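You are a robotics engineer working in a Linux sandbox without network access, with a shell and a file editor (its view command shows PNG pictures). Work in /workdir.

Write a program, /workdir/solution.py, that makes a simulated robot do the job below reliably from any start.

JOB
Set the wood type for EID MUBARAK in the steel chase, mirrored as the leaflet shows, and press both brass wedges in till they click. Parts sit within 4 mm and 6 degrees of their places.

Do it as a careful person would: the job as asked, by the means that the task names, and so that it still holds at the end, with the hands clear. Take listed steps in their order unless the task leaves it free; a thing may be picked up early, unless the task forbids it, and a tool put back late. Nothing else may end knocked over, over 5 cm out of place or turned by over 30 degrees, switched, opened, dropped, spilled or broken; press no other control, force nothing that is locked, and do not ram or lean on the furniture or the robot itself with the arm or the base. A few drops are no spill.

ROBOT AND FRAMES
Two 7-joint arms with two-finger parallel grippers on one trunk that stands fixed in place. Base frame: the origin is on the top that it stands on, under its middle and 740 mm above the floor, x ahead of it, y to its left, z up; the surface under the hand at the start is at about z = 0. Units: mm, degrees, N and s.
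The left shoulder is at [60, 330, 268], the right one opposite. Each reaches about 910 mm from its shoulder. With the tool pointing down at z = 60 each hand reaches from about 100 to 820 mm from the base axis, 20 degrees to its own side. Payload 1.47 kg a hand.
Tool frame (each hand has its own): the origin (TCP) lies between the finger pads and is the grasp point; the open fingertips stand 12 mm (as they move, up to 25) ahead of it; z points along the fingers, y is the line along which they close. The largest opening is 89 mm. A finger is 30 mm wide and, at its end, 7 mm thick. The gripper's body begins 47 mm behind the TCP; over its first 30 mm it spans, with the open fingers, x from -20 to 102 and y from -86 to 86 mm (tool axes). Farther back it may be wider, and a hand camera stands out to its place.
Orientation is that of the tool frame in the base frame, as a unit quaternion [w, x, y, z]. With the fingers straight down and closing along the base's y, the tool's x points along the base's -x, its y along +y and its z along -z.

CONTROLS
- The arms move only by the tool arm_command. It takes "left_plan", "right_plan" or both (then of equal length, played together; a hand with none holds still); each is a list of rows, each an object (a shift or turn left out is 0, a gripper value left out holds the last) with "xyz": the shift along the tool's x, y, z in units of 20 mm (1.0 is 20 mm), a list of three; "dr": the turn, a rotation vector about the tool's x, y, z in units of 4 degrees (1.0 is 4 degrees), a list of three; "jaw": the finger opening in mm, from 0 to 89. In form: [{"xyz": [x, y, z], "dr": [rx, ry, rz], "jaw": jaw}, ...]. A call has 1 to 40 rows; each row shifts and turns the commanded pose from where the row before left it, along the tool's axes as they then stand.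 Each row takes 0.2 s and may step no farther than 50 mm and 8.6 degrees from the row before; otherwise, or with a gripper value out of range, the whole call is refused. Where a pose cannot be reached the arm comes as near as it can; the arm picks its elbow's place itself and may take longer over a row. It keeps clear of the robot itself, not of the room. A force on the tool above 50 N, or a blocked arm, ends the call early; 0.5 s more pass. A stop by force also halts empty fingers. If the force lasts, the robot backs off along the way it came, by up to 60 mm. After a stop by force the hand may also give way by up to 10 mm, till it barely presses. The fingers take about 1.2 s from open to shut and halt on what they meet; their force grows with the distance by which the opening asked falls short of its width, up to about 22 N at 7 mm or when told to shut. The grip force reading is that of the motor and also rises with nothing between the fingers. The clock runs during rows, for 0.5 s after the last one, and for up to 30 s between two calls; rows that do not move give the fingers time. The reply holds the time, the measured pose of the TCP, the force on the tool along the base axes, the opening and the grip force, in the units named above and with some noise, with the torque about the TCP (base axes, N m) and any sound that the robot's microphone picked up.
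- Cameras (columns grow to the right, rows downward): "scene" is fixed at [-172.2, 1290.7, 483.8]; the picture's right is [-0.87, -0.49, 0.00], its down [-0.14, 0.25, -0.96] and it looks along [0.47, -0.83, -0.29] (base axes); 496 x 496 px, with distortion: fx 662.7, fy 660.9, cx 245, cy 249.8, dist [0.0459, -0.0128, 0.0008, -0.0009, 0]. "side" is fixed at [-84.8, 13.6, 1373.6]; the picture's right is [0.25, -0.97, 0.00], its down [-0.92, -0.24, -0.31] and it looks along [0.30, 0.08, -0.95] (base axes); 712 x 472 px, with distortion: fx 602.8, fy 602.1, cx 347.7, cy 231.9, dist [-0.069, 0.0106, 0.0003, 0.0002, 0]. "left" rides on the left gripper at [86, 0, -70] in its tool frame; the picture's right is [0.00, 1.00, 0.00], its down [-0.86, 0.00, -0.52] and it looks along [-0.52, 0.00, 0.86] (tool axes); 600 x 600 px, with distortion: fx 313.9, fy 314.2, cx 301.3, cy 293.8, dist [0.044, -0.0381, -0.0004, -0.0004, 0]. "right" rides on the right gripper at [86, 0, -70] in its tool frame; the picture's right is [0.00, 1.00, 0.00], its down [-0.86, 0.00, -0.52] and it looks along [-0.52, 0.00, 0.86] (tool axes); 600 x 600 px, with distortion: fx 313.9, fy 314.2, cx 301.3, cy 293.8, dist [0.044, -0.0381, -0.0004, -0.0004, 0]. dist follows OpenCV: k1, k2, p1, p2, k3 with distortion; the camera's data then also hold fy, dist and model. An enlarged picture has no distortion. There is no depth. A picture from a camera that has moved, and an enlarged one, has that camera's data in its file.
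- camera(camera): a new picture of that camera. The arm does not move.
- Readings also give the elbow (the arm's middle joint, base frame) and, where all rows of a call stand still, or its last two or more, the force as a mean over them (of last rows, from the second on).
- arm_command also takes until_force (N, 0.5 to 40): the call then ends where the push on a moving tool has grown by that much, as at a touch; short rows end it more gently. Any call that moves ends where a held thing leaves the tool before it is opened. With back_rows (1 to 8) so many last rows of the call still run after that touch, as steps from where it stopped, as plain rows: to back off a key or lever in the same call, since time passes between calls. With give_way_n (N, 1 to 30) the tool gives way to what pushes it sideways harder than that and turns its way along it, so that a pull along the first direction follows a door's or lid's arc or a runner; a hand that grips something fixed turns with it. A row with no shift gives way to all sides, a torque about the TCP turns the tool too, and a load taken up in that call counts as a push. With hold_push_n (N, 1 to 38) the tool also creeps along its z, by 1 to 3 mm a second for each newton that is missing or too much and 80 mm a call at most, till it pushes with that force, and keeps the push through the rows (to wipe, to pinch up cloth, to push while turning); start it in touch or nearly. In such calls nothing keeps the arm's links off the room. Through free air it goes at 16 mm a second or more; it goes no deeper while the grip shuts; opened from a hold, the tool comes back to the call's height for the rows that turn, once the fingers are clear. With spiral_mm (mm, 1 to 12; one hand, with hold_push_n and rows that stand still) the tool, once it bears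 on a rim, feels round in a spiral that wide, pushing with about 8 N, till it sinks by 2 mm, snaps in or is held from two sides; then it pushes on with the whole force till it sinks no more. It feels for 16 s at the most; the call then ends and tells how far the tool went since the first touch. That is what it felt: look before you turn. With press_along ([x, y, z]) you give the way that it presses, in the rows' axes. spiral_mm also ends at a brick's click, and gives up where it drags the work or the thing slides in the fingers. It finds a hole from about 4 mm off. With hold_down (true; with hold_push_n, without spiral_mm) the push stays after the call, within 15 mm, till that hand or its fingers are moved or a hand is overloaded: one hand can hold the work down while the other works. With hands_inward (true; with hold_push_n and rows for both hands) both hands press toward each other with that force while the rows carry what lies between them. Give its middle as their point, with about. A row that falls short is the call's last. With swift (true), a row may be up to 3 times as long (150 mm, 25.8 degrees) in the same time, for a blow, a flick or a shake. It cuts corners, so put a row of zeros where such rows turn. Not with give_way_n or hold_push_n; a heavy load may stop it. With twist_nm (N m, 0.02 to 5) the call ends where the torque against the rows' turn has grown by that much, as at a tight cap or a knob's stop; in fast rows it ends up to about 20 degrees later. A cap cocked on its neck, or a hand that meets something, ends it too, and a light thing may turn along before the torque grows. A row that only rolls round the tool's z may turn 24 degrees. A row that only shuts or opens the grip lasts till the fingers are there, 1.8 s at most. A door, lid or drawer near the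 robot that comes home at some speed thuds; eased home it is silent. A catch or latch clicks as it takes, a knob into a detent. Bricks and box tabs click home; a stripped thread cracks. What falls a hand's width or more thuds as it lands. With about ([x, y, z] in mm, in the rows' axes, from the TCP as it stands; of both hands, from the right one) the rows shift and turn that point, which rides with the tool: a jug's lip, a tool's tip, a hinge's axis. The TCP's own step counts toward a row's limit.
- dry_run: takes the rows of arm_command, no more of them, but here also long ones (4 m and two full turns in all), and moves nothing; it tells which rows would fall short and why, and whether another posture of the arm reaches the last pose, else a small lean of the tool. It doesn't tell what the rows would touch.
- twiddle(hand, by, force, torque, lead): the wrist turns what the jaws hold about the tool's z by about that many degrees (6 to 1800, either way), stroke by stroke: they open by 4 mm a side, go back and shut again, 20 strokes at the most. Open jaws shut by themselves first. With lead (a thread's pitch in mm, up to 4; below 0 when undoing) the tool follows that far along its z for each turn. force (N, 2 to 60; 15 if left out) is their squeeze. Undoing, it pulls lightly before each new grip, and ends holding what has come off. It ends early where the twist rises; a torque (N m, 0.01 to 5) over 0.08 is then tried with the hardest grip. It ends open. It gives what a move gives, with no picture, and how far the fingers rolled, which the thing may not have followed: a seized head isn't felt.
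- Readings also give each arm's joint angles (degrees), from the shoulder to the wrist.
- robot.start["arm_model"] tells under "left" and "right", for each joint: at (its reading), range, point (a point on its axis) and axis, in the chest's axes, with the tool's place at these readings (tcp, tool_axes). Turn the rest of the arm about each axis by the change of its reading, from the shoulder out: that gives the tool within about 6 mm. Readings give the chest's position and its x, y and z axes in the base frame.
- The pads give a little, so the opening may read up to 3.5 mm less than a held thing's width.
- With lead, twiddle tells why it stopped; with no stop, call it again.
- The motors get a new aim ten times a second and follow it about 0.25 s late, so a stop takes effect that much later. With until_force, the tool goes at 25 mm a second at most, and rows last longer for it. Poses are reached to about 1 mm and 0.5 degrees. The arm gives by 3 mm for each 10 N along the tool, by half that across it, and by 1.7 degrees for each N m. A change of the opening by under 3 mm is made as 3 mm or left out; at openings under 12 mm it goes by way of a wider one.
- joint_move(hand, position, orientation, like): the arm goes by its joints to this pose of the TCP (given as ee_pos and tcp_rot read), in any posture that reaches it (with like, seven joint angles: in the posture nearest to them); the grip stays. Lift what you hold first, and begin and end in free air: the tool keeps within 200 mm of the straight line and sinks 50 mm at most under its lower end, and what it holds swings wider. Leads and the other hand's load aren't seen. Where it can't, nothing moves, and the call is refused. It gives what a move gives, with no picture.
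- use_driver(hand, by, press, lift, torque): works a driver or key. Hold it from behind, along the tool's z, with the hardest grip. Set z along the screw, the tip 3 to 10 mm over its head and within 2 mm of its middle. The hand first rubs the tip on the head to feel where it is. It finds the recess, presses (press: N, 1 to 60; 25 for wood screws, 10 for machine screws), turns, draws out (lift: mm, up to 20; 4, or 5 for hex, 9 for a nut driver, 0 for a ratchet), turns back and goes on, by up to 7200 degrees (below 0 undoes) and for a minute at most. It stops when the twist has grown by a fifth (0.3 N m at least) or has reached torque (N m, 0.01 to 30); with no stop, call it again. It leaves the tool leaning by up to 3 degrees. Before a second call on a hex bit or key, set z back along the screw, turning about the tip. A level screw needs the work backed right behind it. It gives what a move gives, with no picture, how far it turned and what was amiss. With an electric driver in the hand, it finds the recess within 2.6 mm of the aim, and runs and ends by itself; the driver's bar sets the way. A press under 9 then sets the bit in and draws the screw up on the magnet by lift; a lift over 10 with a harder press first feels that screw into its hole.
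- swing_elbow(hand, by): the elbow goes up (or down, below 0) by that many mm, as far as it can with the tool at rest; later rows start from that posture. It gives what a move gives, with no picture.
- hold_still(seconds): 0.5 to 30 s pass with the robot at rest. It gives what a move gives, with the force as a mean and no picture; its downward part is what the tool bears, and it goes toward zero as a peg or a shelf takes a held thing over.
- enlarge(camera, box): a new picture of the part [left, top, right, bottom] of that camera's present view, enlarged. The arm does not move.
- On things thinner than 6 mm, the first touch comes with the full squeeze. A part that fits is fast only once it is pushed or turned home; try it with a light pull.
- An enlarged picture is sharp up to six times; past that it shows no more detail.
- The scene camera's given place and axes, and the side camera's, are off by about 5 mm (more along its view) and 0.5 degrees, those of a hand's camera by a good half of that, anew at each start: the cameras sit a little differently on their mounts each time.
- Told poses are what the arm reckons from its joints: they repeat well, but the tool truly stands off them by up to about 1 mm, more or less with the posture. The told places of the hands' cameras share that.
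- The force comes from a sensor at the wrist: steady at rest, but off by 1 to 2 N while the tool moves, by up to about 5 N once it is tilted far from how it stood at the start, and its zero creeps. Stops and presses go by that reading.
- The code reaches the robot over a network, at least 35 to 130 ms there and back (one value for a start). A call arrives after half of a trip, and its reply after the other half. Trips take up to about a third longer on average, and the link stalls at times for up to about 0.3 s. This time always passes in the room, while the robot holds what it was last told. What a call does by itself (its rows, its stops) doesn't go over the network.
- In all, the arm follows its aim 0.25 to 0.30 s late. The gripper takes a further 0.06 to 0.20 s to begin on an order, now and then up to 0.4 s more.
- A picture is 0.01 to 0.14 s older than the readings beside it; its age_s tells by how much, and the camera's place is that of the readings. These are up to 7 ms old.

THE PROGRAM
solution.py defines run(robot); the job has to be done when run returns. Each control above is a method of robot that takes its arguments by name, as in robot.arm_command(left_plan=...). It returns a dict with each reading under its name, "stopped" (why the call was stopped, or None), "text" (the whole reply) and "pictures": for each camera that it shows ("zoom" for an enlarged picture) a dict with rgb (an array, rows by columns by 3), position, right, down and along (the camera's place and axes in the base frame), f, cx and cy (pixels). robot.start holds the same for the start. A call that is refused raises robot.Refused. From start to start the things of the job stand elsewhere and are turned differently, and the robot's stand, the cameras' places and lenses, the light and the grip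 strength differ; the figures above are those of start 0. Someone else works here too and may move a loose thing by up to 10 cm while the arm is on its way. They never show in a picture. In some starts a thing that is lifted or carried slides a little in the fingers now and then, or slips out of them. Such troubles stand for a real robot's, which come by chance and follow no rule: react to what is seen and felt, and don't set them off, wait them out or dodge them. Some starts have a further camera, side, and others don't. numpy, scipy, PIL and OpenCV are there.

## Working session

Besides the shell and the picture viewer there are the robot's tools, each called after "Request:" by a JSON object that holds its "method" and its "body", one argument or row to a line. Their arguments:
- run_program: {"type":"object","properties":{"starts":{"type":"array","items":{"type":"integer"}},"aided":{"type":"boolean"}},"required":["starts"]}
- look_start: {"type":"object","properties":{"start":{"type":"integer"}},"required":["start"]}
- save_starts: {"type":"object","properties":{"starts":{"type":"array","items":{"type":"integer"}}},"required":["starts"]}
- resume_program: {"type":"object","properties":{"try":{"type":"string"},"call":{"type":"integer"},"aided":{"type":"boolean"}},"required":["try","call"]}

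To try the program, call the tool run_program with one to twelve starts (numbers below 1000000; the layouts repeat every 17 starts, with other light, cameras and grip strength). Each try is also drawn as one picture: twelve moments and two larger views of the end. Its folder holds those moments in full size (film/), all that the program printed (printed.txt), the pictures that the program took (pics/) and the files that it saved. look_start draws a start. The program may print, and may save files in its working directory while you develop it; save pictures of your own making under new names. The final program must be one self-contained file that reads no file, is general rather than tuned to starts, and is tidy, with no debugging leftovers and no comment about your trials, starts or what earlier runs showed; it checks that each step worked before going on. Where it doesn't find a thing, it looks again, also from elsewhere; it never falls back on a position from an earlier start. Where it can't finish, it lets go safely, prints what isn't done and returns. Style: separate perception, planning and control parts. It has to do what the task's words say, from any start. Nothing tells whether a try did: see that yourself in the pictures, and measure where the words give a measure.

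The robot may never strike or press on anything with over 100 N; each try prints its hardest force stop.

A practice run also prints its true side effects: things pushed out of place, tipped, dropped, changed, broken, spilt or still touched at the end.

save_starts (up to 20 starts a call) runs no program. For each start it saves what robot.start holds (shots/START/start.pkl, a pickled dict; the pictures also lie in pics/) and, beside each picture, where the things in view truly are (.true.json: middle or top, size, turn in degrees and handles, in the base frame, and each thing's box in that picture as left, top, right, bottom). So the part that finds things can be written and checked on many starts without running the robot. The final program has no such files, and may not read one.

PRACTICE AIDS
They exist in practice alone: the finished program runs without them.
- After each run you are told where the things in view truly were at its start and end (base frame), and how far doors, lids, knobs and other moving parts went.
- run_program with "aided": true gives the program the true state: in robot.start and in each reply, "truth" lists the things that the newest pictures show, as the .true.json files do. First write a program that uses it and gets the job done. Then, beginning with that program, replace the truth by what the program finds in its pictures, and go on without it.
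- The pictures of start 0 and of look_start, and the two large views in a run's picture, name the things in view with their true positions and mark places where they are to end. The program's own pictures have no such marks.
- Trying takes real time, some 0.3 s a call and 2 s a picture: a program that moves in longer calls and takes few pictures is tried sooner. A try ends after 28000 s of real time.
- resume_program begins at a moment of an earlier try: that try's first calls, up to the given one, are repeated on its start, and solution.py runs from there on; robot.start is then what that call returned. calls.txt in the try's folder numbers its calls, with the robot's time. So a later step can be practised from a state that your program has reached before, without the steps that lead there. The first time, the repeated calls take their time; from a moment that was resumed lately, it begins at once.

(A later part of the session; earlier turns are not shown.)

Request:
{"method": "run_program", "body": {
  "starts": [4,6,8,11,13,14,15,16]
}}

```text
start 4: the program ran to its end; ended at 646 s after 437 calls; force stops 0; side effects: none; picture: runs/015_start4/film.png
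truly, at the start (base frame, mm): steel type chase middle [345.0, -10.0, 8.0], turned -90.0 degrees; crescent type block middle [519.0, -300.0, 12.0], turned -26.0 degrees; letter e type block middle [193.0, -7.0, 12.0], turned 90.0 degrees; letter i type block middle [165.0, -98.0, 12.0], turned -52.0 degrees; letter d type block middle [416.0, 315.0, 12.0], turned -48.0 degrees; star type block middle [465.0, 104.0, 12.0], turned 144.0 degrees; letter m type block middle [150.0, -244.0, 12.0], turned 80.0 degrees; letter u type block middle [485.0, 177.0, 17.0], turned 127.0 degrees; letter b type block middle [232.0, -115.0, 12.0], turned -146.0 degrees; letter a type block middle [325.0, -211.0, 20.0], turned 116.0 degrees; letter r type block middle [237.0, 329.0, 12.0], turned 166.0 degrees; letter a type block middle [262.0, -326.0, 16.0], turned -123.0 degrees; letter k type block middle [95.0, 143.0, 12.0], turned 123.0 degrees; brass wedge middle [184.0, 116.0, 8.0], turned 114.0 degrees; brass wedge middle [392.0, -297.0, 16.0], turned -99.0 degrees; type leaflet middle [615.0, -13.0, 133.0], turned -90.0 degrees
truly, at the end (base frame, mm): steel type chase middle [345.0, -10.0, 8.0], turned -90.0 degrees; crescent type block middle [373.0, -65.0, 17.0], turned -90.0 degrees; letter e type block middle [373.0, -39.0, 17.0], turned -90.0 degrees; letter i type block middle [373.0, -21.0, 17.0], turned 90.0 degrees; letter d type block middle [373.0, -2.0, 17.0], turned -90.0 degrees; star type block middle [373.0, 28.0, 17.0], turned -90.0 degrees; letter m type block middle [317.0, -101.0, 17.0], turned -90.0 degrees; letter u type block middle [317.0, -70.0, 17.0], turned -90.0 degrees; letter b type block middle [317.0, -44.0, 17.0], turned -90.0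 degrees; letter a type block middle [317.0, -17.0, 17.0], turned -90.0 degrees; letter r type block middle [317.0, 11.0, 17.0], turned -91.0 degrees; letter a type block middle [317.0, 39.0, 17.0], turned -90.0 degrees; letter k type block middle [317.0, 68.0, 17.0], turned -90.0 degrees; brass wedge middle [373.0, 53.0, 15.0], turned -90.0 degrees; brass wedge middle [317.0, 91.0, 15.0], turned -90.0 degrees; type board middle [345.0, -238.0, 4.0], turned -90.0 degrees
Done: the type is set and both wedges are pressed home.
sim 645 s, real 1263 s, 437 calls

start 6: the program ran to its end; ended at 697 s after 501 calls; force stops 0; side effects: none; picture: runs/015_start6/film.png
truly, at the start (base frame, mm): steel type chase middle [224.0, 65.0, 8.0], turned 0.0 degrees; crescent type block middle [466.0, 15.0, 12.0], turned 19.0 degrees; letter e type block middle [375.0, 173.0, 12.0], turned 23.0 degrees; letter i type block middle [144.0, -136.0, 12.0], turned -102.0 degrees; letter d type block middle [395.0, 41.0, 12.0], turned 91.0 degrees; star type block middle [421.0, 380.0, 20.0], turned -24.0 degrees; letter m type block middle [298.0, -256.0, 12.0], turned -151.0 degrees; letter u type block middle [318.0, 374.0, 20.0], turned -131.0 degrees; letter b type block middle [323.0, -150.0, 20.0], turned 4.0 degrees; letter a type block middle [393.0, -98.0, 20.0], turned 168.0 degrees; letter r type block middle [219.0, 185.0, 12.0], turned -104.0 degrees; letter a type block middle [180.0, -64.0, 12.0], turned -98.0 degrees; letter k type block middle [190.0, 295.0, 20.0], turned 108.0 degrees; brass wedge middle [271.0, 187.0, 8.0], turned 167.0 degrees; brass wedge middle [408.0, -9.0, 8.0], turned 38.0 degrees; type leaflet middle [616.0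, 112.0, 133.0], turned -89.0 degrees
truly, at the end (base frame, mm): steel type chase middle [224.0, 65.0, 8.0], turned 0.0 degrees; crescent type block middle [279.0, 93.0, 17.0], turned 0.0 degrees; letter e type block middle [253.0, 93.0, 17.0], turned 0.0 degrees; letter i type block middle [235.0, 93.0, 17.0], turned -180.0 degrees; letter d type block middle [215.0, 93.0, 17.0], turned 0.0 degrees; star type block middle [185.0, 93.0, 17.0], turned 0.0 degrees; letter m type block middle [315.0, 37.0, 17.0], turned 1.0 degrees; letter u type block middle [284.0, 37.0, 17.0], turned 0.0 degrees; letter b type block middle [258.0, 37.0, 17.0], turned 0.0 degrees; letter a type block middle [231.0, 37.0, 17.0], turned 0.0 degrees; letter r type block middle [203.0, 36.0, 17.0], turned 0.0 degrees; letter a type block middle [176.0, 37.0, 17.0], turned 0.0 degrees; letter k type block middle [146.0, 37.0, 17.0], turned 0.0 degrees; brass wedge middle [161.0, 92.0, 15.0], turned -180.0 degrees; brass wedge middle [123.0, 36.0, 15.0], turned 0.0 degrees; type board middle [312.0, 325.0, 4.0], turned -79.0 degrees
Done: the type is set and both wedges are pressed home.
sim 697 s, real 1382 s, 499 calls

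start 8: the program ran to its end; ended at 569 s after 418 calls; force stops 0; side effects: none; picture: runs/015_start8/film.png
truly, at the start (base frame, mm): steel type chase middle [417.0, 394.0, 8.0], turned 140.0 degrees; crescent type block middle [249.0, 390.0, 12.0], turned -53.0 degrees; letter e type block middle [664.0, 517.0, 20.0], turned -135.0 degrees; letter i type block middle [487.0, 99.0, 12.0], turned 24.0 degrees; letter d type block middle [528.0, 203.0, 12.0], turned 96.0 degrees; star type block middle [731.0, 442.0, 20.0], turned 128.0 degrees; letter m type block middle [399.0, 234.0, 12.0], turned -136.0 degrees; letter u type block middle [583.0, 698.0, 12.0], turned 176.0 degrees; letter b type block middle [301.0, 59.0, 20.0], turned -179.0 degrees; letter a type block middle [634.0, 302.0, 12.0], turned 149.0 degrees; letter r type block middle [472.0, 560.0, 12.0], turned -70.0 degrees; letter a type block middle [312.0, 107.0, 20.0], turned -42.0 degrees; letter k type block middle [815.0, 452.0, 20.0], turned 88.0 degrees; brass wedge middle [755.0, 582.0, 10.0], turned 38.0 degrees; brass wedge middle [554.0, 262.0, 8.0], turned 74.0 degrees; type leaflet middle [713.0, 121.0, 133.0], turned -135.0 degrees
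truly, at the end (base frame, mm): steel type chase middle [417.0, 394.0, 8.0], turned 140.0 degrees; crescent type block middle [357.0, 408.0, 17.0], turned 140.0 degrees; letter e type block middle [377.0, 391.0, 17.0], turned 141.0 degrees; letter i type block middle [391.0, 380.0, 17.0], turned 140.0 degrees; letter d type block middle [406.0, 367.0, 17.0], turned 141.0 degrees; star type block middle [429.0, 348.0, 17.0], turned 141.0 degrees; letter m type block middle [365.0, 474.0, 17.0], turned 140.0 degrees; letter u type block middle [388.0, 454.0, 17.0], turned 140.0 degrees; letter b type block middle [409.0, 437.0, 17.0], turned 140.0 degrees; letter a type block middle [430.0, 420.0, 17.0], turned 140.0 degrees; letter r type block middle [451.0, 403.0, 17.0], turned 140.0 degrees; letter a type block middle [473.0, 384.0, 17.0], turned 140.0 degrees; letter k type block middle [496.0, 366.0, 17.0], turned 140.0 degrees; brass wedge middle [513.0, 352.0, 15.0], turned -40.0 degrees; brass wedge middle [448.0, 333.0, 15.0], turned 141.0 degrees; type board middle [293.0, 157.0, 4.0], turned -148.0 degrees
Done: the type is set and both wedges are pressed home.
sim 569 s, real 1122 s, 418 calls

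start 11: the program ran to its end; ended at 561 s after 374 calls; force stops 0; side effects: none; picture: runs/015_start11/film.png
truly, at the start (base frame, mm): steel type chase middle [356.0, 0.0, 8.0], turned -87.0 degrees; crescent type block middle [476.0, -235.0, 20.0], turned 101.0 degrees; letter e type block middle [470.0, 64.0, 12.0], turned -44.0 degrees; letter i type block middle [439.0, -354.0, 12.0], turned 108.0 degrees; letter d type block middle [186.0, 97.0, 12.0], turned 85.0 degrees; star type block middle [230.0, 294.0, 18.0], turned -20.0 degrees; letter m type block middle [101.0, -76.0, 12.0], turned 77.0 degrees; letter u type block middle [445.0, 333.0, 12.0], turned 178.0 degrees; letter b type block middle [175.0, -1.0, 12.0], turned 29.0 degrees; letter a type block middle [355.0, -248.0, 20.0], turned 62.0 degrees; letter r type block middle [471.0, 226.0, 20.0], turned 12.0 degrees; letter a type block middle [472.0, -39.0, 12.0], turned 56.0 degrees; letter k type block middle [356.0, 319.0, 12.0], turned -66.0 degrees; brass wedge middle [126.0, 157.0, 8.0], turned 27.0 degrees; brass wedge middle [432.0, -170.0, 16.0], turned 62.0 degrees; type board middle [366.0, -231.0, 4.0], turned -87.0 degrees
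truly, at the end (base frame, mm): steel type chase middle [356.0, -1.0, 8.0], turned -87.0 degrees; crescent type block middle [387.0, -54.0, 17.0], turned -87.0 degrees; letter e type block middle [385.0, -28.0, 17.0], turned -87.0 degrees; letter i type block middle [384.0, -10.0, 17.0], turned -87.0 degrees; letter d type block middle [384.0, 9.0, 17.0], turned -87.0 degrees; star type block middle [382.0, 39.0, 17.0], turned -87.0 degrees; letter m type block middle [333.0, -93.0, 17.0], turned -87.0 degrees; letter u type block middle [332.0, -62.0, 17.0], turned -87.0 degrees; letter b type block middle [330.0, -36.0, 17.0], turned -87.0 degrees; letter a type block middle [325.0, 46.0, 17.0], turned -87.0 degrees; letter r type block middle [327.0, 19.0, 17.0], turned -87.0 degrees; letter a type block middle [329.0, -9.0, 17.0], turned -87.0 degrees; letter k type block middle [324.0, 76.0, 17.0], turned -87.0 degrees; brass wedge middle [323.0, 99.0, 15.0], turned -87.0 degrees; brass wedge middle [381.0, 64.0, 15.0], turned -87.0 degrees; type board middle [345.0, 218.0, 4.0], turned -90.0 degrees
truly, parts that move: door lever turns from 0 (shut) to 40 (open) degrees: -0 at the start, -0 to -0 on the way, -0 at the end
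Done: the type is set and both wedges are pressed home.
sim 561 s, real 1119 s, 374 calls

start 13: the program ran to its end; ended at 640 s after 433 calls; force stops 0; side effects: none; picture: runs/015_start13/film.png
truly, at the start (base frame, mm): steel type chase middle [345.0, 190.0, 8.0], turned -90.0 degrees; crescent type block middle [357.0, -155.0, 12.0], turned -17.0 degrees; letter e type block middle [203.0, 253.0, 12.0], turned -32.0 degrees; letter i type block middle [586.0, -65.0, 12.0], turned 155.0 degrees; letter d type block middle [212.0, 434.0, 20.0], turned 154.0 degrees; star type block middle [134.0, 459.0, 12.0], turned 73.0 degrees; letter m type block middle [252.0, -12.0, 20.0], turned -76.0 degrees; letter u type block middle [232.0, 518.0, 12.0], turned -97.0 degrees; letter b type block middle [313.0, 20.0, 20.0], turned 173.0 degrees; letter a type block middle [231.0, 165.0, 12.0], turned -35.0 degrees; letter r type block middle [476.0, 285.0, 12.0], turned 85.0 degrees; letter a type block middle [473.0, 23.0, 20.0], turned -72.0 degrees; letter k type block middle [418.0, 442.0, 20.0], turned 53.0 degrees; brass wedge middle [459.0, 227.0, 8.0], turned 154.0 degrees; brass wedge middle [229.0, 105.0, 8.0], turned 143.0 degrees; type board middle [341.0, 405.0, 4.0], turned -90.0 degrees
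truly, at the end (base frame, mm): steel type chase middle [345.0, 190.0, 8.0], turned -90.0 degrees; crescent type block middle [373.0, 135.0, 17.0], turned -90.0 degrees; letter e type block middle [373.0, 161.0, 17.0], turned -90.0 degrees; letter i type block middle [373.0, 179.0, 17.0], turned -90.0 degrees; letter d type block middle [373.0, 198.0, 17.0], turned -90.0 degrees; star type block middle [373.0, 228.0, 17.0], turned -90.0 degrees; letter m type block middle [317.0, 99.0, 17.0], turned -90.0 degrees; letter u type block middle [317.0, 130.0, 17.0], turned -90.0 degrees; letter b type block middle [317.0, 156.0, 17.0], turned -90.0 degrees; letter a type block middle [317.0, 183.0, 17.0], turned -90.0 degrees; letter r type block middle [317.0, 211.0, 17.0], turned -90.0 degrees; letter a type block middle [317.0, 239.0, 17.0], turned -90.0 degrees; letter k type block middle [317.0, 268.0, 17.0], turned -90.0 degrees; brass wedge middle [373.0, 253.0, 15.0], turned -90.0 degrees; brass wedge middle [317.0, 291.0, 15.0], turned -90.0 degrees; type board middle [341.0, 405.0, 4.0], turned -90.0 degrees
Done: the type is set and both wedges are pressed home.
sim 640 s, real 1259 s, 430 calls

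start 14: the program ran to its end; ended at 857 s after 571 calls; force stops 0; side effects: none; picture: runs/015_start14/film.png
truly, at the start (base frame, mm): steel type chase middle [328.0, 182.0, 8.0], turned -90.0 degrees; crescent type block middle [216.0, 81.0, 12.0], turned -170.0 degrees; letter e type block middle [141.0, 508.0, 12.0], turned 95.0 degrees; letter i type block middle [396.0, -88.0, 20.0], turned 96.0 degrees; letter d type block middle [445.0, 285.0, 12.0], turned 136.0 degrees; star type block middle [531.0, 528.0, 12.0], turned -33.0 degrees; letter m type block middle [135.0, -136.0, 12.0], turned 176.0 degrees; letter u type block middle [193.0, 147.0, 12.0], turned 26.0 degrees; letter b type block middle [240.0, -5.0, 20.0], turned -163.0 degrees; letter a type block middle [305.0, -126.0, 15.0], turned -106.0 degrees; letter r type block middle [350.0, 446.0, 20.0], turned -10.0 degrees; letter a type block middle [321.0, -182.0, 12.0], turned 164.0 degrees; letter k type block middle [153.0, 227.0, 12.0], turned 124.0 degrees; brass wedge middle [534.0, 442.0, 8.0], turned 4.0 degrees; brass wedge middle [444.0, 91.0, 8.0], turned -150.0 degrees; type leaflet middle [617.0, 193.0, 133.0], turned -89.0 degrees
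truly, at the end (base frame, mm): steel type chase middle [328.0, 182.0, 8.0], turned -90.0 degrees; crescent type block middle [356.0, 126.0, 17.0], turned -90.0 degrees; letter e type block middle [356.0, 153.0, 17.0], turned -90.0 degrees; letter i type block middle [356.0, 170.0, 17.0], turned -90.0 degrees; letter d type block middle [356.0, 190.0, 17.0], turned -90.0 degrees; star type block middle [356.0, 219.0, 17.0], turned -90.0 degrees; letter m type block middle [300.0, 90.0, 17.0], turned -90.0 degrees; letter u type block middle [300.0, 122.0, 17.0], turned -90.0 degrees; letter b type block middle [300.0, 148.0, 17.0], turned -90.0 degrees; letter a type block middle [300.0, 175.0, 17.0], turned -90.0 degrees; letter r type block middle [300.0, 203.0, 17.0], turned -90.0 degrees; letter a type block middle [300.0, 230.0, 17.0], turned -90.0 degrees; letter k type block middle [300.0, 259.0, 17.0], turned -90.0 degrees; brass wedge middle [301.0, 283.0, 15.0], turned -90.0 degrees; brass wedge middle [356.0, 244.0, 15.0], turned -90.0 degrees; type board middle [345.0, 418.0, 4.0], turned -90.0 degrees
Done: the type is set and both wedges are pressed home.
sim 858 s, real 1680 s, 571 calls

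start 15: the program ran to its end; ended at 593 s after 408 calls; force stops 0; side effects: none; picture: runs/015_start15/film.png
truly, at the start (base frame, mm): steel type chase middle [344.0, 206.0, 8.0], turned 2.0 degrees; crescent type block middle [310.0, 79.0, 12.0], turned 90.0 degrees; letter e type block middle [188.0, 406.0, 12.0], turned -38.0 degrees; letter i type block middle [272.0, -138.0, 12.0], turned 105.0 degrees; letter d type block middle [134.0, 225.0, 12.0], turned 124.0 degrees; star type block middle [112.0, 471.0, 12.0], turned 124.0 degrees; letter m type block middle [136.0, -29.0, 12.0], turned 82.0 degrees; letter u type block middle [285.0, 532.0, 12.0], turned 173.0 degrees; letter b type block middle [250.0, -75.0, 20.0], turned 139.0 degrees; letter a type block middle [489.0, -43.0, 16.0], turned 6.0 degrees; letter r type block middle [412.0, 502.0, 16.0], turned -15.0 degrees; letter a type block middle [380.0, -130.0, 12.0], turned 23.0 degrees; letter k type block middle [273.0, 473.0, 20.0], turned -107.0 degrees; brass wedge middle [307.0, 335.0, 10.0], turned -113.0 degrees; brass wedge middle [129.0, 54.0, 8.0], turned -147.0 degrees; type leaflet middle [602.0, 218.0, 133.0], turned -93.0 degrees
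truly, at the end (base frame, mm): steel type chase middle [344.0, 206.0, 8.0], turned 2.0 degrees; crescent type block middle [399.0, 236.0, 17.0], turned 2.0 degrees; letter e type block middle [372.0, 235.0, 17.0], turned 2.0 degrees; letter i type block middle [355.0, 234.0, 17.0], turned 2.0 degrees; letter d type block middle [335.0, 234.0, 17.0], turned 2.0 degrees; star type block middle [306.0, 233.0, 17.0], turned 2.0 degrees; letter m type block middle [437.0, 181.0, 17.0], turned 2.0 degrees; letter u type block middle [405.0, 181.0, 17.0], turned 2.0 degrees; letter b type block middle [379.0, 179.0, 17.0], turned 2.0 degrees; letter a type block middle [352.0, 179.0, 17.0], turned 2.0 degrees; letter r type block middle [325.0, 178.0, 17.0], turned 2.0 degrees; letter a type block middle [297.0, 177.0, 17.0], turned 2.0 degrees; letter k type block middle [268.0, 176.0, 17.0], turned 2.0 degrees; brass wedge middle [280.0, 232.0, 15.0], turned 0.0 degrees; brass wedge middle [244.0, 175.0, 15.0], turned 2.0 degrees; type leaflet middle [602.0, 218.0, 133.0], turned -93.0 degrees
Done: the type is set and both wedges are pressed home.
sim 593 s, real 1186 s, 406 calls

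start 16: the program ran to its end; ended at 674 s after 470 calls; force stops 0; side effects: none; picture: runs/015_start16/film.png
truly, at the start (base frame, mm): steel type chase middle [367.0, 27.0, 8.0], turned -179.0 degrees; crescent type block middle [455.0, -111.0, 12.0], turned -173.0 degrees; letter e type block middle [549.0, 295.0, 12.0], turned -99.0 degrees; letter i type block middle [94.0, -197.0, 12.0], turned -79.0 degrees; letter d type block middle [486.0, 144.0, 15.0], turned 162.0 degrees; star type block middle [364.0, 296.0, 17.0], turned -179.0 degrees; letter m type block middle [333.0, -119.0, 12.0], turned -113.0 degrees; letter u type block middle [126.0, 149.0, 12.0], turned 45.0 degrees; letter b type block middle [219.0, -329.0, 15.0], turned -159.0 degrees; letter a type block middle [252.0, -118.0, 12.0], turned 105.0 degrees; letter r type block middle [160.0, 224.0, 12.0], turned -3.0 degrees; letter a type block middle [170.0, 41.0, 12.0], turned 115.0 degrees; letter k type block middle [374.0, 229.0, 20.0], turned -87.0 degrees; brass wedge middle [479.0, 249.0, 15.0], turned 0.0 degrees; brass wedge middle [346.0, -298.0, 16.0], turned 28.0 degrees; type board middle [354.0, -246.0, 4.0], turned -84.0 degrees
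truly, at the end (base frame, mm): steel type chase middle [367.0, 27.0, 8.0], turned -179.0 degrees; crescent type block middle [313.0, -2.0, 17.0], turned -179.0 degrees; letter e type block middle [339.0, -1.0, 17.0], turned -179.0 degrees; letter i type block middle [357.0, -1.0, 17.0], turned 1.0 degrees; letter d type block middle [377.0, -1.0, 17.0], turned -179.0 degrees; star type block middle [406.0, 0.0, 17.0], turned -179.0 degrees; letter m type block middle [276.0, 53.0, 17.0], turned -179.0 degrees; letter u type block middle [307.0, 54.0, 17.0], turned -179.0 degrees; letter b type block middle [333.0, 54.0, 17.0], turned -179.0 degrees; letter a type block middle [416.0, 55.0, 17.0], turned -179.0 degrees; letter r type block middle [388.0, 55.0, 17.0], turned -179.0 degrees; letter a type block middle [361.0, 55.0, 17.0], turned -179.0 degrees; letter k type block middle [445.0, 56.0, 17.0], turned -179.0 degrees; brass wedge middle [431.0, 0.0, 15.0], turned -179.0 degrees; brass wedge middle [468.0, 56.0, 15.0], turned -179.0 degrees; type board middle [345.0, 218.0, 4.0], turned -90.0 degrees
Done: the type is set and both wedges are pressed home.
sim 674 s, real 1334 s, 466 calls
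```

View /workdir/runs/015_start14/film.png

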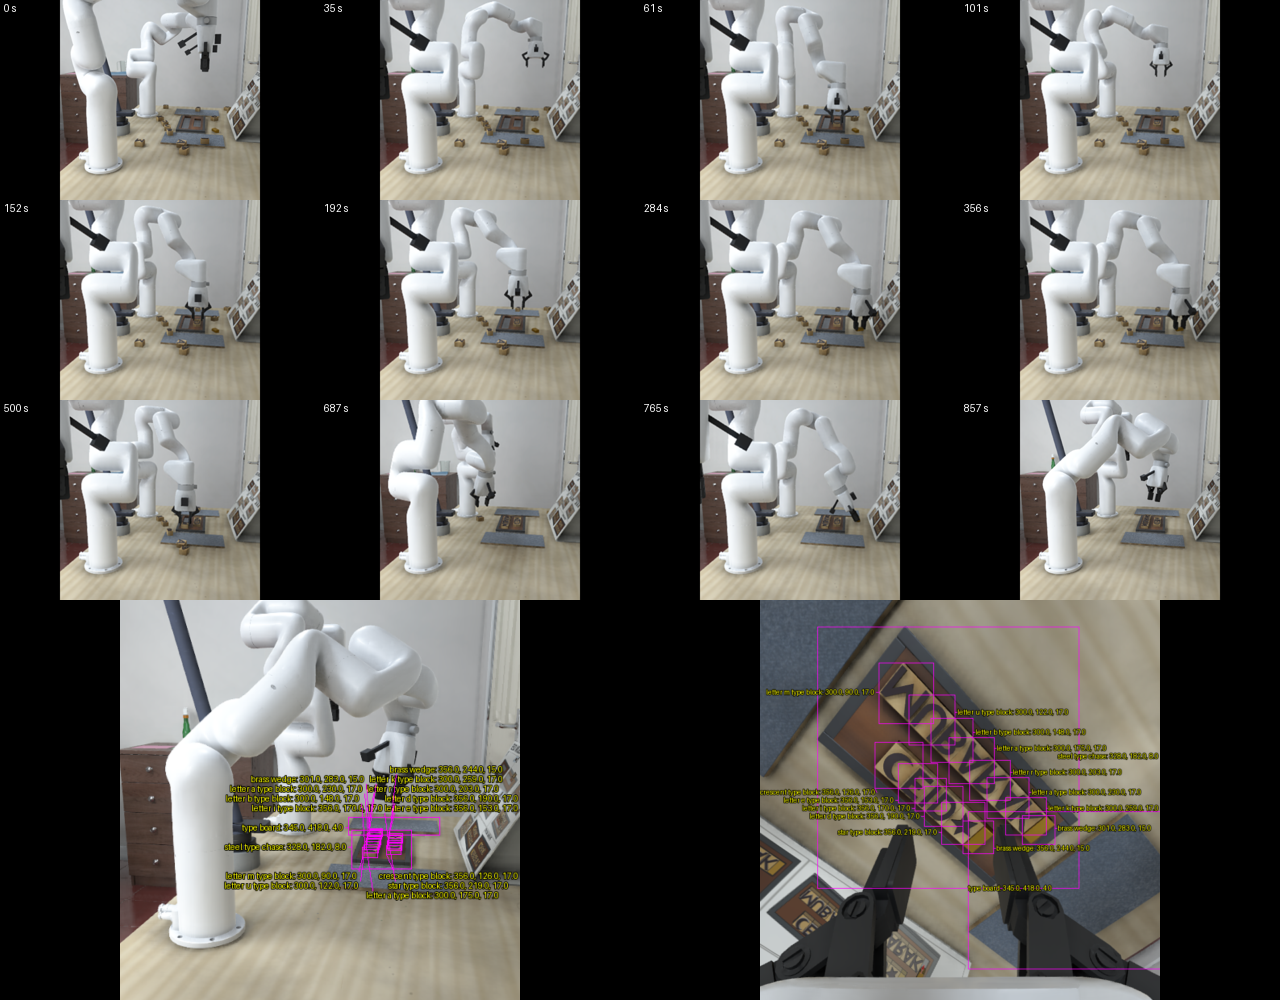

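```bash
cd /workdir; cat /tmp/m2.txt; for s in 4 6 8 11 13 14 15 16; do echo "== $s"; grep -c "HEARD" runs/015_start$s/log.txt; grep -E "HEARD|< take_step.*=> [a-z]|forget|REFUSED|< check|< lower.*False|find_tumbled" runs/015_start$s/log.txt | cut -c1-200 | sed -E 's/Step\(.*\)\) /Step /' ; done
```

```text
== layout 0
Not finished: the crescent was not found (not in its place: crescent, E, I, D, star, wedge, M, U, B, A, R, A, K, wedge; wedges pressed home: 0 of 2).
sim 149 s, real 64 s, 168 calls
0/14 set, 0 snapped, 82 pics; dropped crescent [-0. -0. -1.]
== layout 1
Done: the type is set and both wedges are pressed home.
sim 509 s, real 135 s, 428 calls
14/14 set, 2 snapped, 91 pics; dropped star [0. 0. 1.]; moved A; moved A; slid A
== layout 2
Not finished: the R was not found (not in its place: R, A, K, wedge; wedges pressed home: 1 of 2).
sim 465 s, real 137 s, 426 calls
10/14 set, 1 snapped, 121 pics; moved A; moved A; slid R; dropped R [-0. -0. -1.]
== layout 3
Done: the type is set and both wedges are pressed home.
sim 489 s, real 85 s, 430 calls
14/14 set, 2 snapped, 87 pics; moved D; moved B; slid D
== 4
2
 143  197.4       < lower D(372.4 2.9 57.9 yaw -89.4 tilt 0.1) Step (372.4 9.5 41.2 yaw -89.7 tilt 1
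 162  222.2   < take_step star(463.6 104.2 11.4 yaw 144.2 tilt 0.0) Step => missed [0.3s] 
 165  224.8       < forget star(463.6 104.2 11.4 yaw 144.2 tilt 0.0) => None [0.0s] 
 165  224.8   < take_step star(463.6 104.2 11.4 yaw 144.2 tilt 0.0) Step => elsewhere [0.3s] 
 178  244.9       < lower star(372.6 32.6 59.3 yaw -90.0 tilt 0.1) Step (372.2 35.8 44.1 yaw 90.6 t
 191  259.2 < check list5 => True [0.6s] 
 210  289.3       < lower wedge(192.1 64.3 11.2 yaw 34.7 tilt 0.2) Step (208.7 75.4 31.4 yaw 34.8 
 235  328.7       . arm left n=18  [372.1, 59.1, 49.7] o=0.0 F [0.0, 0.6, 1.4] q [-10, 13, 49, 140, -18, 32, -36] STOP stopped in row 18 (left hand): the force on the tool changed by as much as was as
 377  552.6 < check list7 => True [1.3s] 
 385  568.2     < forget wedge(391.9 -297.2 56.0 yaw -159.5 tilt 89.9) => None [0.0s] 
 389  571.8   < take_step wedge(391.9 -297.2 56.0 yaw -159.5 tilt 89.9) Step => lost [1.1s] 
 402  593.8       < lower wedge(192.0 -80.0 9.5 yaw -45.2 tilt 0.0) Step (209.5 -97.6 29.7 yaw 
 427  634.0       . arm right n=18  [315.9, 100.4, 50.6] o=0.0 F [0.4, 0.7, 0.6] q [20, 28, 40, 120, -28, 42, -11] STOP stopped in row 18 (right hand): the force on the tool changed by as much as was 
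 437  645.3 < check list14 => True [2.1s] 
== 6
2
 102  135.6       < forget star(427.0 386.6 11.5 yaw -23.5 tilt 0.0) => None [0.0s] 
 102  135.6   < take_step star(427.0 386.6 11.5 yaw -23.5 tilt 0.0) Step => elsewhere [0.6s] 
 123  163.2 < check list5 => True [0.9s] 
 134  181.5     < forget wedge(270.6 187.8 56.9 yaw -56.7 tilt 90.1) => None [0.0s] 
 138  185.0   < take_step wedge(270.6 187.8 56.9 yaw -56.7 tilt 90.1) Step => lost [1.7s] 
 157  218.2       < lower wedge(416.0 192.0 6.5 yaw 108.1 tilt 90.0) Step (403.7 174.9 29.0 y
 177  248.2       < lower wedge(432.0 16.0 9.5 yaw 78.3 tilt 0.0) Step (436.6 39.4 29.7 yaw -101.3
 196  277.3       < lower wedge(416.0 192.0 9.5 yaw 94.5 tilt 0.0) Step (417.8 168.3 27.4 yaw
 224  324.2       . arm right n=18  [150.7, 92.4, 50.0] o=0.0 F [0.3, -1.3, 1.8] q [32, 16, 45, 136, -22, 35, -87] STOP stopped in row 18 (right hand): the force on the tool changed by as much as was 
 242  350.1     REFUSED joint_move it found no way there; nothing moved
 243  353.2     REFUSED joint_move it found no way there; nothing moved
 316  445.2       < lower A(247.4 38.1 59.4 yaw -0.2 tilt 0.7) Step (237.0 38.0 46.5 yaw -179.9 til
 322  450.8       < lower A(247.4 37.0 59.8 yaw 0.2 tilt 0.8) Step (238.7 37.8 46.6 yaw -179.8 tilt
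 328  456.1       < lower A(246.6 38.1 59.7 yaw 0.2 tilt 1.3) Step (237.1 39.1 46.4 yaw -179.8 tilt
 335  465.0   < take_step A(431.9 191.0 11.8 yaw -0.2 tilt 0.2) Step => unreachable [3.5s] 
 385  532.5     < forget A(215.2 62.2 60.8 yaw -0.2 tilt 0.0) => None [0.0s] 
 389  536.1   < take_step A(215.2 62.2 60.8 yaw -0.2 tilt 0.0) Step => lost [0.7s] 
 392  539.3     < find_tumbled pic A [215.2, 62.2, 60.8] 108 => None [2.8s] 
 395  546.6     < find_tumbled pic A [215.2, 62.2, 60.8] 108 => None [4.3s] 
 426  597.4       < lower K(415.6 193.1 11.5 yaw 108.0 tilt 0.4) Step (420.9 177.4 34.5 yaw 
 454  633.2 < check list7 => True [1.3s] 
 463  646.8   < take_step wedge(429.8 14.9 9.6 yaw 78.2 tilt 0.3) Step => missed [0.1s] 
 466  649.0       < forget wedge(429.8 14.9 9.6 yaw 78.2 tilt 0.3) => None [0.0s] 
 466  649.0   < take_step wedge(429.8 14.9 9.6 yaw 78.2 tilt 0.3) Step => elsewhere [0.1s] 
 489  685.6       . arm right n=18  [113.2, 37.0, 50.0] o=0.0 F [0.0, -1.4, 2.2] q [30, 3, 51, 149, -6, 29, 86] STOP stopped in row 17 (right hand): the force on the tool changed by as much as was ask
 499  697.4 < check list14 => True [2.5s] 
== 8
2
 134  180.2 < check list5 => True [0.7s] 
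 147  200.2       < lower wedge(544.0 208.0 9.5 yaw 73.7 tilt 0.0) Step (550.3 229.9 28.3 yaw -10
 172  235.5       . arm left n=18  [455.3, 327.7, 50.5] o=0.0 F [-1.1, -0.1, 2.9] q [-15, 6, 15, 144, -4, 31, -36] STOP stopped in row 18 (left hand): the force on the tool changed by as much as was a
 186  255.4       < lower M(366.9 473.1 60.1 yaw 140.2 tilt 0.3) Step (369.1 470.5 43.4 yaw -39.5
 205  279.7   < take_step U(582.0 698.3 11.6 yaw 176.1 tilt 0.0) Step => missed [0.2s] 
 208  281.9       < forget U(582.0 698.3 11.6 yaw 176.1 tilt 0.0) => None [0.0s] 
 208  281.9   < take_step U(582.0 698.3 11.6 yaw 176.1 tilt 0.0) Step => elsewhere [0.2s] 
 241  325.6       < lower B(464.0 176.0 10.5 yaw -178.8 tilt 0.0) Step (463.8 176.5 38.1 yaw -88.
 330  446.3       < lower K(496.0 528.0 10.5 yaw 88.4 tilt 0.0) Step (488.7 528.2 36.6 yaw -1.2 t
 355  475.8 < check list7 => True [0.8s] 
 368  498.6       < lower wedge(496.0 528.0 16.0 yaw -142.0 tilt 90.0) Step (509.9 510.2 3
 385  523.3       < lower wedge(495.9 529.1 10.8 yaw -142.1 tilt 0.1) Step (509.3 511.1 27.9 y
 411  560.7       . arm left n=18  [520.1, 345.8, 50.4] o=0.0 F [-1.2, 0.0, 1.7] q [-17, 16, 15, 130, -8, 35, -36] STOP stopped in row 18 (left hand): the force on the tool changed by as much as was a
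 418  568.8 < check list14 => True [1.3s] 
== 11
2
 101  137.9       < lower D(383.7 13.7 58.6 yaw -86.9 tilt 0.6) Step (383.2 18.4 41.2 yaw -87.3 tilt
 134  180.8 < check list5 => True [0.7s] 
 147  205.5       < lower wedge(208.0 -96.0 9.5 yaw -21.6 tilt 0.0) Step (230.8 -105.1 28.1 yaw 
 173  246.7       . arm left n=18  [381.3, 73.4, 49.8] o=0.0 F [-8.8, 5.4, 24.8] q [55, 8, -16, 141, 5, 31, -52]  HEARD snap
 306  438.9 < check list7 => True [1.4s] 
 319  488.7       < lower wedge(208.0 -0.0 6.5 yaw 172.4 tilt 90.0) Step (215.4 3.9 35.3 yaw 27.5
 336  514.5       < lower wedge(208.0 0.0 9.5 yaw -123.3 tilt 0.0) Step (195.4 -19.2 27.9 yaw 57.
 354  535.0       < lower wedge(323.6 97.3 58.3 yaw -87.1 tilt 0.0) Step (323.7 100.3 42.1 yaw 93.0
 367  554.4       . arm left n=18  [323.8, 108.0, 49.7] o=0.0 F [-7.1, 8.5, 27.6] q [57, -3, -18, 155, -1, 28, 134]  HEARD snap
 374  561.4 < check list14 => True [1.2s] 
== 13
2
  82  110.4       < lower I(464.7 127.0 12.1 yaw 155.2 tilt 0.2) Step (462.1 124.1 37.8 yaw -115.1 
 115  160.0     REFUSED joint_move it found no way there; nothing moved
 150  212.1 < check list5 => True [1.9s] 
 163  240.7       < lower wedge(464.6 208.0 8.1 yaw -48.0 tilt 89.8) Step (464.5 208.3 35.1 yaw 18.
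 180  266.9       < lower wedge(463.5 207.2 11.0 yaw -113.0 tilt 0.2) Step (455.2 187.5 28.6 ya
 205  303.8       . arm left n=18  [372.8, 263.4, 50.0] o=0.0 F [-1.2, 0.2, 2.0] q [35, -7, -24, 159, -6, 28, 106] STOP stopped in row 18 (left hand): the force on the tool changed by as much as was a
 348  519.5       < lower K(317.0 273.2 59.8 yaw -89.9 tilt 0.1) Step (316.8 276.0 43.9 yaw -89.8
 354  526.2       < lower K(317.0 273.0 59.6 yaw -89.9 tilt 0.8) Step (316.9 276.0 43.7 yaw -89.9
 360  533.0       < lower K(317.3 275.9 59.7 yaw -90.1 tilt 0.2) Step (317.5 278.0 43.8 yaw -89.9
 376  551.5 < check list7 => True [1.2s] 
 388  570.5     REFUSED joint_move it found no way there; nothing moved
 389  572.2     REFUSED joint_move it found no way there; nothing moved
 395  582.6       < lower wedge(191.9 112.4 12.1 yaw -96.6 tilt 0.0) Step (189.1 89.5 26.7 yaw 8
 423  630.7       . arm right n=18  [317.2, 302.1, 49.8] o=0.0 F [-3.3, -8.2, 17.6] q [65, 55, 5, 64, -5, 62, -20]  HEARD snap
 430  640.0 < check list14 => True [1.4s] 
== 14
2
 103  140.1       < lower I(357.5 174.2 59.7 yaw -90.2 tilt 0.6) Step (356.8 183.1 41.5 yaw 90.3 ti
 109  146.8       < lower I(356.8 174.5 59.8 yaw -89.8 tilt 0.8) Step (356.7 183.1 41.3 yaw 90.5 ti
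 115  153.4       < lower I(358.7 175.2 59.7 yaw -89.8 tilt 0.6) Step (357.6 184.7 41.5 yaw 90.5 ti
 167  225.2 < check list5 => True [1.6s] 
 180  259.0       < lower wedge(464.0 112.0 6.5 yaw 23.4 tilt 90.0) Step (464.7 110.8 34.2 yaw -5
 197  284.5       < lower wedge(464.0 112.0 6.5 yaw 24.0 tilt 90.0) Step (464.1 111.9 34.5 yaw -59
 214  310.3       < lower wedge(464.0 112.0 6.5 yaw 37.6 tilt 90.0) Step (464.4 111.3 33.7 yaw -59
 231  335.8       < lower wedge(464.0 112.0 6.5 yaw 40.7 tilt 90.0) Step (464.5 111.2 34.6 yaw -
 248  363.2       < lower wedge(464.0 112.0 6.5 yaw 40.3 tilt 90.0) Step (464.4 111.7 35.6 yaw -5
 265  388.7       < lower wedge(464.0 112.0 6.5 yaw 42.9 tilt 90.0) Step (464.4 111.3 32.6 yaw -
 282  416.1       < lower wedge(464.1 112.1 7.4 yaw -179.1 tilt 90.1) Step (464.2 111.7 34.1 yaw 
 301  444.0       < lower wedge(464.0 112.0 9.5 yaw -99.8 tilt 0.0) Step (460.0 89.0 28.6 yaw 80
 326  479.4       . arm left n=18  [357.9, 255.0, 50.3] o=0.0 F [0.8, 0.2, -0.1] q [37, -10, -25, 162, -8, 28, 110] STOP stopped in row 18 (left hand): the force on the tool changed by as much as was 
 340  500.9       < lower M(300.7 93.6 60.2 yaw -90.1 tilt 0.2) Step (301.2 93.7 42.7 yaw 90.3 tilt 
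 346  507.6       < lower M(300.8 94.3 60.1 yaw -90.1 tilt 0.4) Step (301.3 93.9 42.8 yaw 90.3 tilt 
 352  514.0       < lower M(302.2 95.1 60.2 yaw -89.8 tilt 0.4) Step (302.2 95.4 42.7 yaw 90.3 tilt 
 490  714.1 < check list7 => True [1.4s] 
 505  748.8       < lower wedge(463.9 273.2 8.4 yaw -156.7 tilt 90.2) Step (464.1 271.3 35.1 yaw -8
 525  780.9       < lower wedge(464.0 256.0 9.5 yaw -115.8 tilt 0.0) Step (454.1 235.5 28.0 yaw
 560  842.6       . arm right n=21  [302.0, 294.2, 50.9] o=0.0 F [-4.4, -10.7, 21.4] q [66, 52, 4, 70, -4, 59, -19]  HEARD snap
 570  855.8 < check list14 => True [1.9s] 
== 15
2
 107  134.2   < take_step D(134.9 224.4 11.6 yaw 123.6 tilt 0.0) Step => unreachable [0.2s] 
 151  202.2 < check list5 => True [0.8s] 
 154  206.4     < forget wedge?(301.5 343.8 20.7 yaw 90.0 tilt 109.2) => None [0.0s] 
 170  232.0       < lower wedge(335.0 79.4 9.8 yaw -152.7 tilt 0.1) Step (321.4 72.7 35.7 yaw 27
 197  278.0       . arm right n=18  [271.5, 232.5, 49.8] o=0.0 F [-3.0, -9.6, 19.2] q [48, 40, 26, 94, -22, 50, -99]  HEARD snap
 210  298.7       < lower M(272.0 79.8 12.0 yaw 81.7 tilt 0.2) Step (278.5 79.0 36.9 yaw -8.4 tilt
 338  484.8     REFUSED joint_move it found no way there; nothing moved
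 339  486.8     REFUSED joint_move it found no way there; nothing moved
 354  509.2 < check list7 => True [0.8s] 
 357  514.1   < take_step wedge(128.0 55.5 7.2 yaw -40.9 tilt 90.0) Step => unreachable [0.1s] 
 370  539.2       < lower wedge(160.0 80.0 9.5 yaw -67.1 tilt 0.0) Step (169.2 58.4 28.2 yaw 112.
 398  582.7       . arm right n=18  [235.3, 174.5, 49.9] o=0.0 F [-4.0, -9.3, 20.3] q [44, 30, 29, 113, -22, 43, -96]  HEARD snap
 405  591.0 < check list14 => True [1.8s] 
== 16
2
  87  116.1       < lower I(144.0 -128.4 11.7 yaw 101.6 tilt 0.2) Step (142.5 -121.0 37.1 yaw -7
 127  167.5       < lower D(380.9 0.1 59.5 yaw -179.4 tilt 0.2) Step (378.8 0.2 44.2 yaw -179.2 t
 161  209.0 < check list5 => True [1.3s] 
 175  240.7       < lower wedge(544.0 256.0 6.5 yaw 121.1 tilt 90.0) Step (542.1 257.0 35.1 yaw 1
 189  260.7     REFUSED joint_move it found no way there; nothing moved
 190  262.1     REFUSED joint_move it found no way there; nothing moved
 191  263.7     REFUSED joint_move it found no way there; nothing moved
 197  274.0       < lower wedge(544.0 256.0 9.5 yaw 92.8 tilt 0.0) Step (543.0 276.4 32.0 yaw 92.
 205  283.6   < take_step wedge(544.2 256.1 9.9 yaw 93.0 tilt 0.2) Step => elsewhere [0.2s] 
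 226  314.5       . arm left n=18  [440.9, -0.3, 49.4] o=0.0 F [-9.4, 8.3, 23.8] q [26, 23, 15, 120, -9, 39, 48]  HEARD snap
 270  379.4   < take_step B(218.4 -328.8 15.9 yaw -159.2 tilt 20.3) Step => unreachable [0.2s] 
 274  386.9   < take_step B(215.8 -329.5 11.5 yaw -159.4 tilt 0.0) Step => elsewhere [0.3s] 
 279  397.7       < forget B(215.8 -329.5 11.5 yaw -159.4 tilt 0.0) => None [0.0s] 
 279  397.7   < take_step B(215.8 -329.5 11.5 yaw -159.4 tilt 0.0) Step => elsewhere [0.5s] 
 283  403.1     < find_tumbled pic B [215.8, -329.5, 11.5] 108 => None [2.1s] 
 296  427.1       < lower B(143.6 -127.7 12.8 yaw -159.5 tilt 0.1) Step (159.9 -122.0 30.2
 310  444.7     < forget B(338.4 55.0 60.5 yaw -179.2 tilt 0.5) => None [0.0s] 
 314  448.0   < take_step B(338.4 55.0 60.5 yaw -179.2 tilt 0.5) Step => lost [0.6s] 
 413  585.8 < check list7 => True [1.5s] 
 425  611.4     REFUSED joint_move it found no way there; nothing moved
 431  622.9       < lower wedge(368.0 -112.0 9.5 yaw -47.9 tilt 0.0) Step (383.2 -128.8 30.7 y
 456  662.8       . arm right n=18  [479.0, 56.3, 50.0] o=0.0 F [-7.4, -7.8, 20.8] q [24, 34, 21, 103, -17, 46, -127]  HEARD snap
 466  673.5 < check list14 => True [2.7s] 
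```

```bash
cd /workdir; cat dev/lg.py; python3 dev/lg.py 015_start14 93 28 low | cut -c1-260
```

```text
import sys,re
# lg.py run [pattern] [n] : compact high level log
run=sys.argv[1]; pat=sys.argv[2] if len(sys.argv)>2 else ''; n=int(sys.argv[3]) if len(sys.argv)>3 else 40; low='low' in sys.argv
f=run if '/' in run else '/workdir/runs/%s/log.txt'%run
on=False; out=[]
for l in open(f):
    if not on and not (re.search(pat,l) if not pat.isdigit() else l.split()[0].isdigit() and int(l.split()[0])>=int(pat)): continue
    on=True
    if not low and re.search(r'      \. (?!.*(STOP|HEARD|dry))|identify pic.*None|follow_chase pic =>|follow_part.*True|< travel.*True|< carry.*True|< sits|> take_step|< study_w|< pick.*None|< put .*True|< fill|< take_step.*None|follow_held.*True|follow_chase.*True',l): continue
    if 'next_step' in l: l=re.sub(r'next_step (\S+\(.*?\)) \(.*?\) ',r'next_step \1 ',l)
    else: l=re.sub(r'Step\(.*goal \([^)]*\)\)','S',l)
    l=re.sub(r' q \[.*?\]','',l) if 'q' not in sys.argv else l
    l=re.sub(r'\[[01]\.\ds\]| pic| slot:\w+(?= =>)|yaw |tilt |\.0\b','',l); l=re.sub(r' +',' ',l).strip()
    out.append(l[:190])
print('\n'.join(out[:n]))
94 123.3 . arm left n=1 jaw=47 [398.2, -102.2, 117.7] o=46.8 F [0.2, -0.2, -0.3]
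95 126.8 . arm left n=3 [396.5, -96.4, 45.7] o=46.8 F [-0.2, -0.1, -0.2]
96 128.3 . arm left n=1 jaw=24 [396.4, -96.4, 45.8] o=34 F [0.3, -0.2, -0.1]
97 129.3 . arm left n=2 [396.1, -95.6, 86.7] o=34 F [0.5, -0.2, -0.3]
97 129.3 <k I(395.8 -87.3 60.5 96.2 0) S => None
99 134.5 . arm left n=22 [358.1, 181, 85.4] o=34 F [0.3, -0.1, -0.2]
99 134.5 < carry left I(357.7 171.9 59.3 -90.1 0.1) (357.7 180.9 85.7 89.9 179.9) (357.7 180.9 41.7 89.9 179.9) => True
100 135.7 . hold_still {'seconds': 0.6}
101 135.7 . camera {'camera': 'left'}
101 135.7 < follow_held I(358.2 171.9 59.7 -90.8 0.1) (358.2 180.7 85.4 89.6 179.8) => True
101 135.7 < follow_chase => True (329.3 181.5 -0.9 -90.1 0.5)
102 139.1 . arm left n=13 [357.2, 182.9, 50] o=34 F [0, 0.2, -0.1] STOP stopped in row 12 (left hand): the force on the tool changed by as much as was asked; the commanded pose now l
103 140.1 . arm left n=2 [356.7, 183.1, 86.6] o=34 F [0.2, -0.2, -0.2]
103 140.1 < lower I(357.5 174.2 59.7 -90.2 0.6) S (356.8 183.1 41.5 90.3 179.6) => False
105 141.1 . arm left n=1 [356.9, 183.3, 86.4] o=34 F [0.3, 0.1, -0.5]
105 141.1 < carry left I(357.1 174.3 59.8 -90.1 0.5) (356.8 183.1 85.5 90.3 179.6) (356.8 183.1 41.5 90.3 179.6) => True
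106 142.3 . hold_still {'seconds': 0.6}
107 142.3 . camera {'camera': 'left'}
107 142.3 < follow_held I(357.1 174.7 60.6 -90.3 0.6) (356.8 183.5 86.2 90.2 179.3) => True
107 142.3 < follow_chase => True (329.2 181.6 -1 -90 0.6)
108 145.8 . arm left n=13 [356.3, 183.3, 49] o=34 F [0.1, -0.2, -0.5] STOP stopped in row 13 (left hand): the force on the tool changed by as much as was asked; the commanded pose now l
109 146.8 . arm left n=2 [356.4, 183.5, 85.5] o=34 F [0.2, -0.3, -0.3]
109 146.8 < lower I(356.8 174.5 59.8 -89.8 0.8) S (356.7 183.1 41.3 90.5 179.5) => False
111 147.8 . arm left n=1 [357.6, 184.5, 85.2] o=34 F [0.3, 0, -0.5]
111 147.8 < carry left I(357.9 175.9 59.7 -90 0.6) (357.5 184.6 85.3 90.5 179.5) (357.5 184.6 41.3 90.5 179.5) => True
112 149 . hold_still {'seconds': 0.6}
113 149 . camera {'camera': 'left'}
113 149 < follow_held I(358 175.3 59.4 -89.8 0.8) (357.5 184.4 85.2 90.6 179.2) => True
```

```bash
cd /workdir; for s in 4 6 8 11 13 14 15 16; do echo "== $s"; grep -B3 -E "< lower.*=> False" runs/015_start$s/log.txt | grep -E "STOP|< lower" | cut -c1-250 | sed -E 's/Step\(.*\)\) /Step /; s/q \[[^]]*\]//; s/STOP stopped in (row [0-9]+).*/STOP \1/' ; done
```

```text
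== 4
 143  197.4       < lower D(372.4 2.9 57.9 yaw -89.4 tilt 0.1) Step (372.4 9.5 41.2 yaw -89.7 tilt 175.4) => False [0.0s] 
 177  243.9       . arm left n=13  [372.5, 35.0, 48.8] o=34.1 F [0.4, 1.0, 1.7]  STOP row 13
 178  244.9       < lower star(372.6 32.6 59.3 yaw -90.0 tilt 0.1) Step (372.2 35.8 44.1 yaw 90.6 tilt 165.0) => False [0.0s] 
== 6
 315  444.4       . arm right n=13  [237.4, 38.6, 70.8] o=34.0 F [-0.7, -0.4, 0.0]  STOP row 8
 316  445.2       < lower A(247.4 38.1 59.4 yaw -0.2 tilt 0.7) Step (237.0 38.0 46.5 yaw -179.9 tilt 161.0) => False [0.0s] 
 321  450.0       . arm right n=13  [238.3, 37.5, 70.8] o=34.0 F [-0.7, -0.2, 0.2]  STOP row 8
 322  450.8       < lower A(247.4 37.0 59.8 yaw 0.2 tilt 0.8) Step (238.7 37.8 46.6 yaw -179.8 tilt 162.1) => False [0.0s] 
 327  455.3       . arm right n=13  [237.7, 38.9, 70.7] o=34.0 F [-0.5, -0.6, 0.3]  STOP row 8
 328  456.1       < lower A(246.6 38.1 59.7 yaw 0.2 tilt 1.3) Step (237.1 39.1 46.4 yaw -179.8 tilt 162.6) => False [0.0s] 
== 8
 185  254.4       . arm left n=13  [369.6, 470.6, 51.3] o=34.0 F [-0.7, -0.7, 0.4]  STOP row 13
 186  255.4       < lower M(366.9 473.1 60.1 yaw 140.2 tilt 0.3) Step (369.1 470.5 43.4 yaw -39.5 tilt 165.3) => False [0.0s] 
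== 11
 100  136.9       . arm right n=13  [383.1, 19.0, 49.8] o=33.8 F [-0.2, 0.2, 0.2]  STOP row 13
 101  137.9       < lower D(383.7 13.7 58.6 yaw -86.9 tilt 0.6) Step (383.2 18.4 41.2 yaw -87.3 tilt 179.2) => False [0.0s] 
 353  534.2       . arm left n=13  [323.7, 100.2, 65.8] o=33.4 F [-1.1, -0.8, 1.1]  STOP row 8
 354  535.0       < lower wedge(323.6 97.3 58.3 yaw -87.1 tilt 0.0) Step (323.7 100.3 42.1 yaw 93.0 tilt 164.0) => False [0.0s] 
== 13
 347  518.4       . arm left n=13  [316.9, 276.2, 51.8] o=34.0 F [-0.8, -0.3, 0.7]  STOP row 13
 348  519.5       < lower K(317.0 273.2 59.8 yaw -89.9 tilt 0.1) Step (316.8 276.0 43.9 yaw -89.8 tilt 165.2) => False [0.0s] 
 353  525.1       . arm left n=13  [317.0, 276.3, 51.8] o=34.0 F [-0.8, -0.3, 0.6]  STOP row 13
 354  526.2       < lower K(317.0 273.0 59.6 yaw -89.9 tilt 0.8) Step (316.9 276.0 43.7 yaw -89.9 tilt 165.2) => False [0.0s] 
 359  531.9       . arm left n=13  [317.2, 278.7, 52.5] o=34.0 F [-1.6, -0.4, 1.3]  STOP row 13
 360  533.0       < lower K(317.3 275.9 59.7 yaw -90.1 tilt 0.2) Step (317.5 278.0 43.8 yaw -89.9 tilt 165.2) => False [0.0s] 
== 14
 102  139.1       . arm left n=13  [357.2, 182.9, 50.0] o=34.0 F [0.0, 0.2, -0.1]  STOP row 12
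 103  140.1       < lower I(357.5 174.2 59.7 yaw -90.2 tilt 0.6) Step (356.8 183.1 41.5 yaw 90.3 tilt 179.6) => False [0.0s] 
 108  145.8       . arm left n=13  [356.3, 183.3, 49.0] o=34.0 F [0.1, -0.2, -0.5]  STOP row 13
 109  146.8       < lower I(356.8 174.5 59.8 yaw -89.8 tilt 0.8) Step (356.7 183.1 41.3 yaw 90.5 tilt 179.5) => False [0.0s] 
 114  152.2       . arm left n=13  [358.2, 184.3, 51.8] o=34.0 F [-0.1, -0.2, -0.2]  STOP row 12
 115  153.4       < lower I(358.7 175.2 59.7 yaw -89.8 tilt 0.6) Step (357.6 184.7 41.5 yaw 90.5 tilt 179.4) => False [0.0s] 
 339  499.8       . arm left n=13  [300.6, 93.5, 50.3] o=34.0 F [-0.5, 0.7, -0.9]  STOP row 13
 340  500.9       < lower M(300.7 93.6 60.2 yaw -90.1 tilt 0.2) Step (301.2 93.7 42.7 yaw 90.3 tilt 179.8) => False [0.0s] 
 345  506.5       . arm left n=13  [300.9, 94.2, 50.3] o=34.0 F [0.0, 0.5, -0.7]  STOP row 13
 346  507.6       < lower M(300.8 94.3 60.1 yaw -90.1 tilt 0.4) Step (301.3 93.9 42.8 yaw 90.3 tilt 179.7) => False [0.0s] 
 351  513.0       . arm left n=13  [302.3, 95.0, 52.7] o=34.0 F [-0.7, 0.9, -0.1]  STOP row 12
 352  514.0       < lower M(302.2 95.1 60.2 yaw -89.8 tilt 0.4) Step (302.2 95.4 42.7 yaw 90.3 tilt 179.6) => False [0.0s] 
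== 15
== 16
 126  166.6       . arm left n=13  [379.3, 0.1, 48.3] o=34.0 F [-0.3, 0.0, 0.7]  STOP row 13
 127  167.5       < lower D(380.9 0.1 59.5 yaw -179.4 tilt 0.2) Step (378.8 0.2 44.2 yaw -179.2 tilt 165.8) => False [0.0s] 
```

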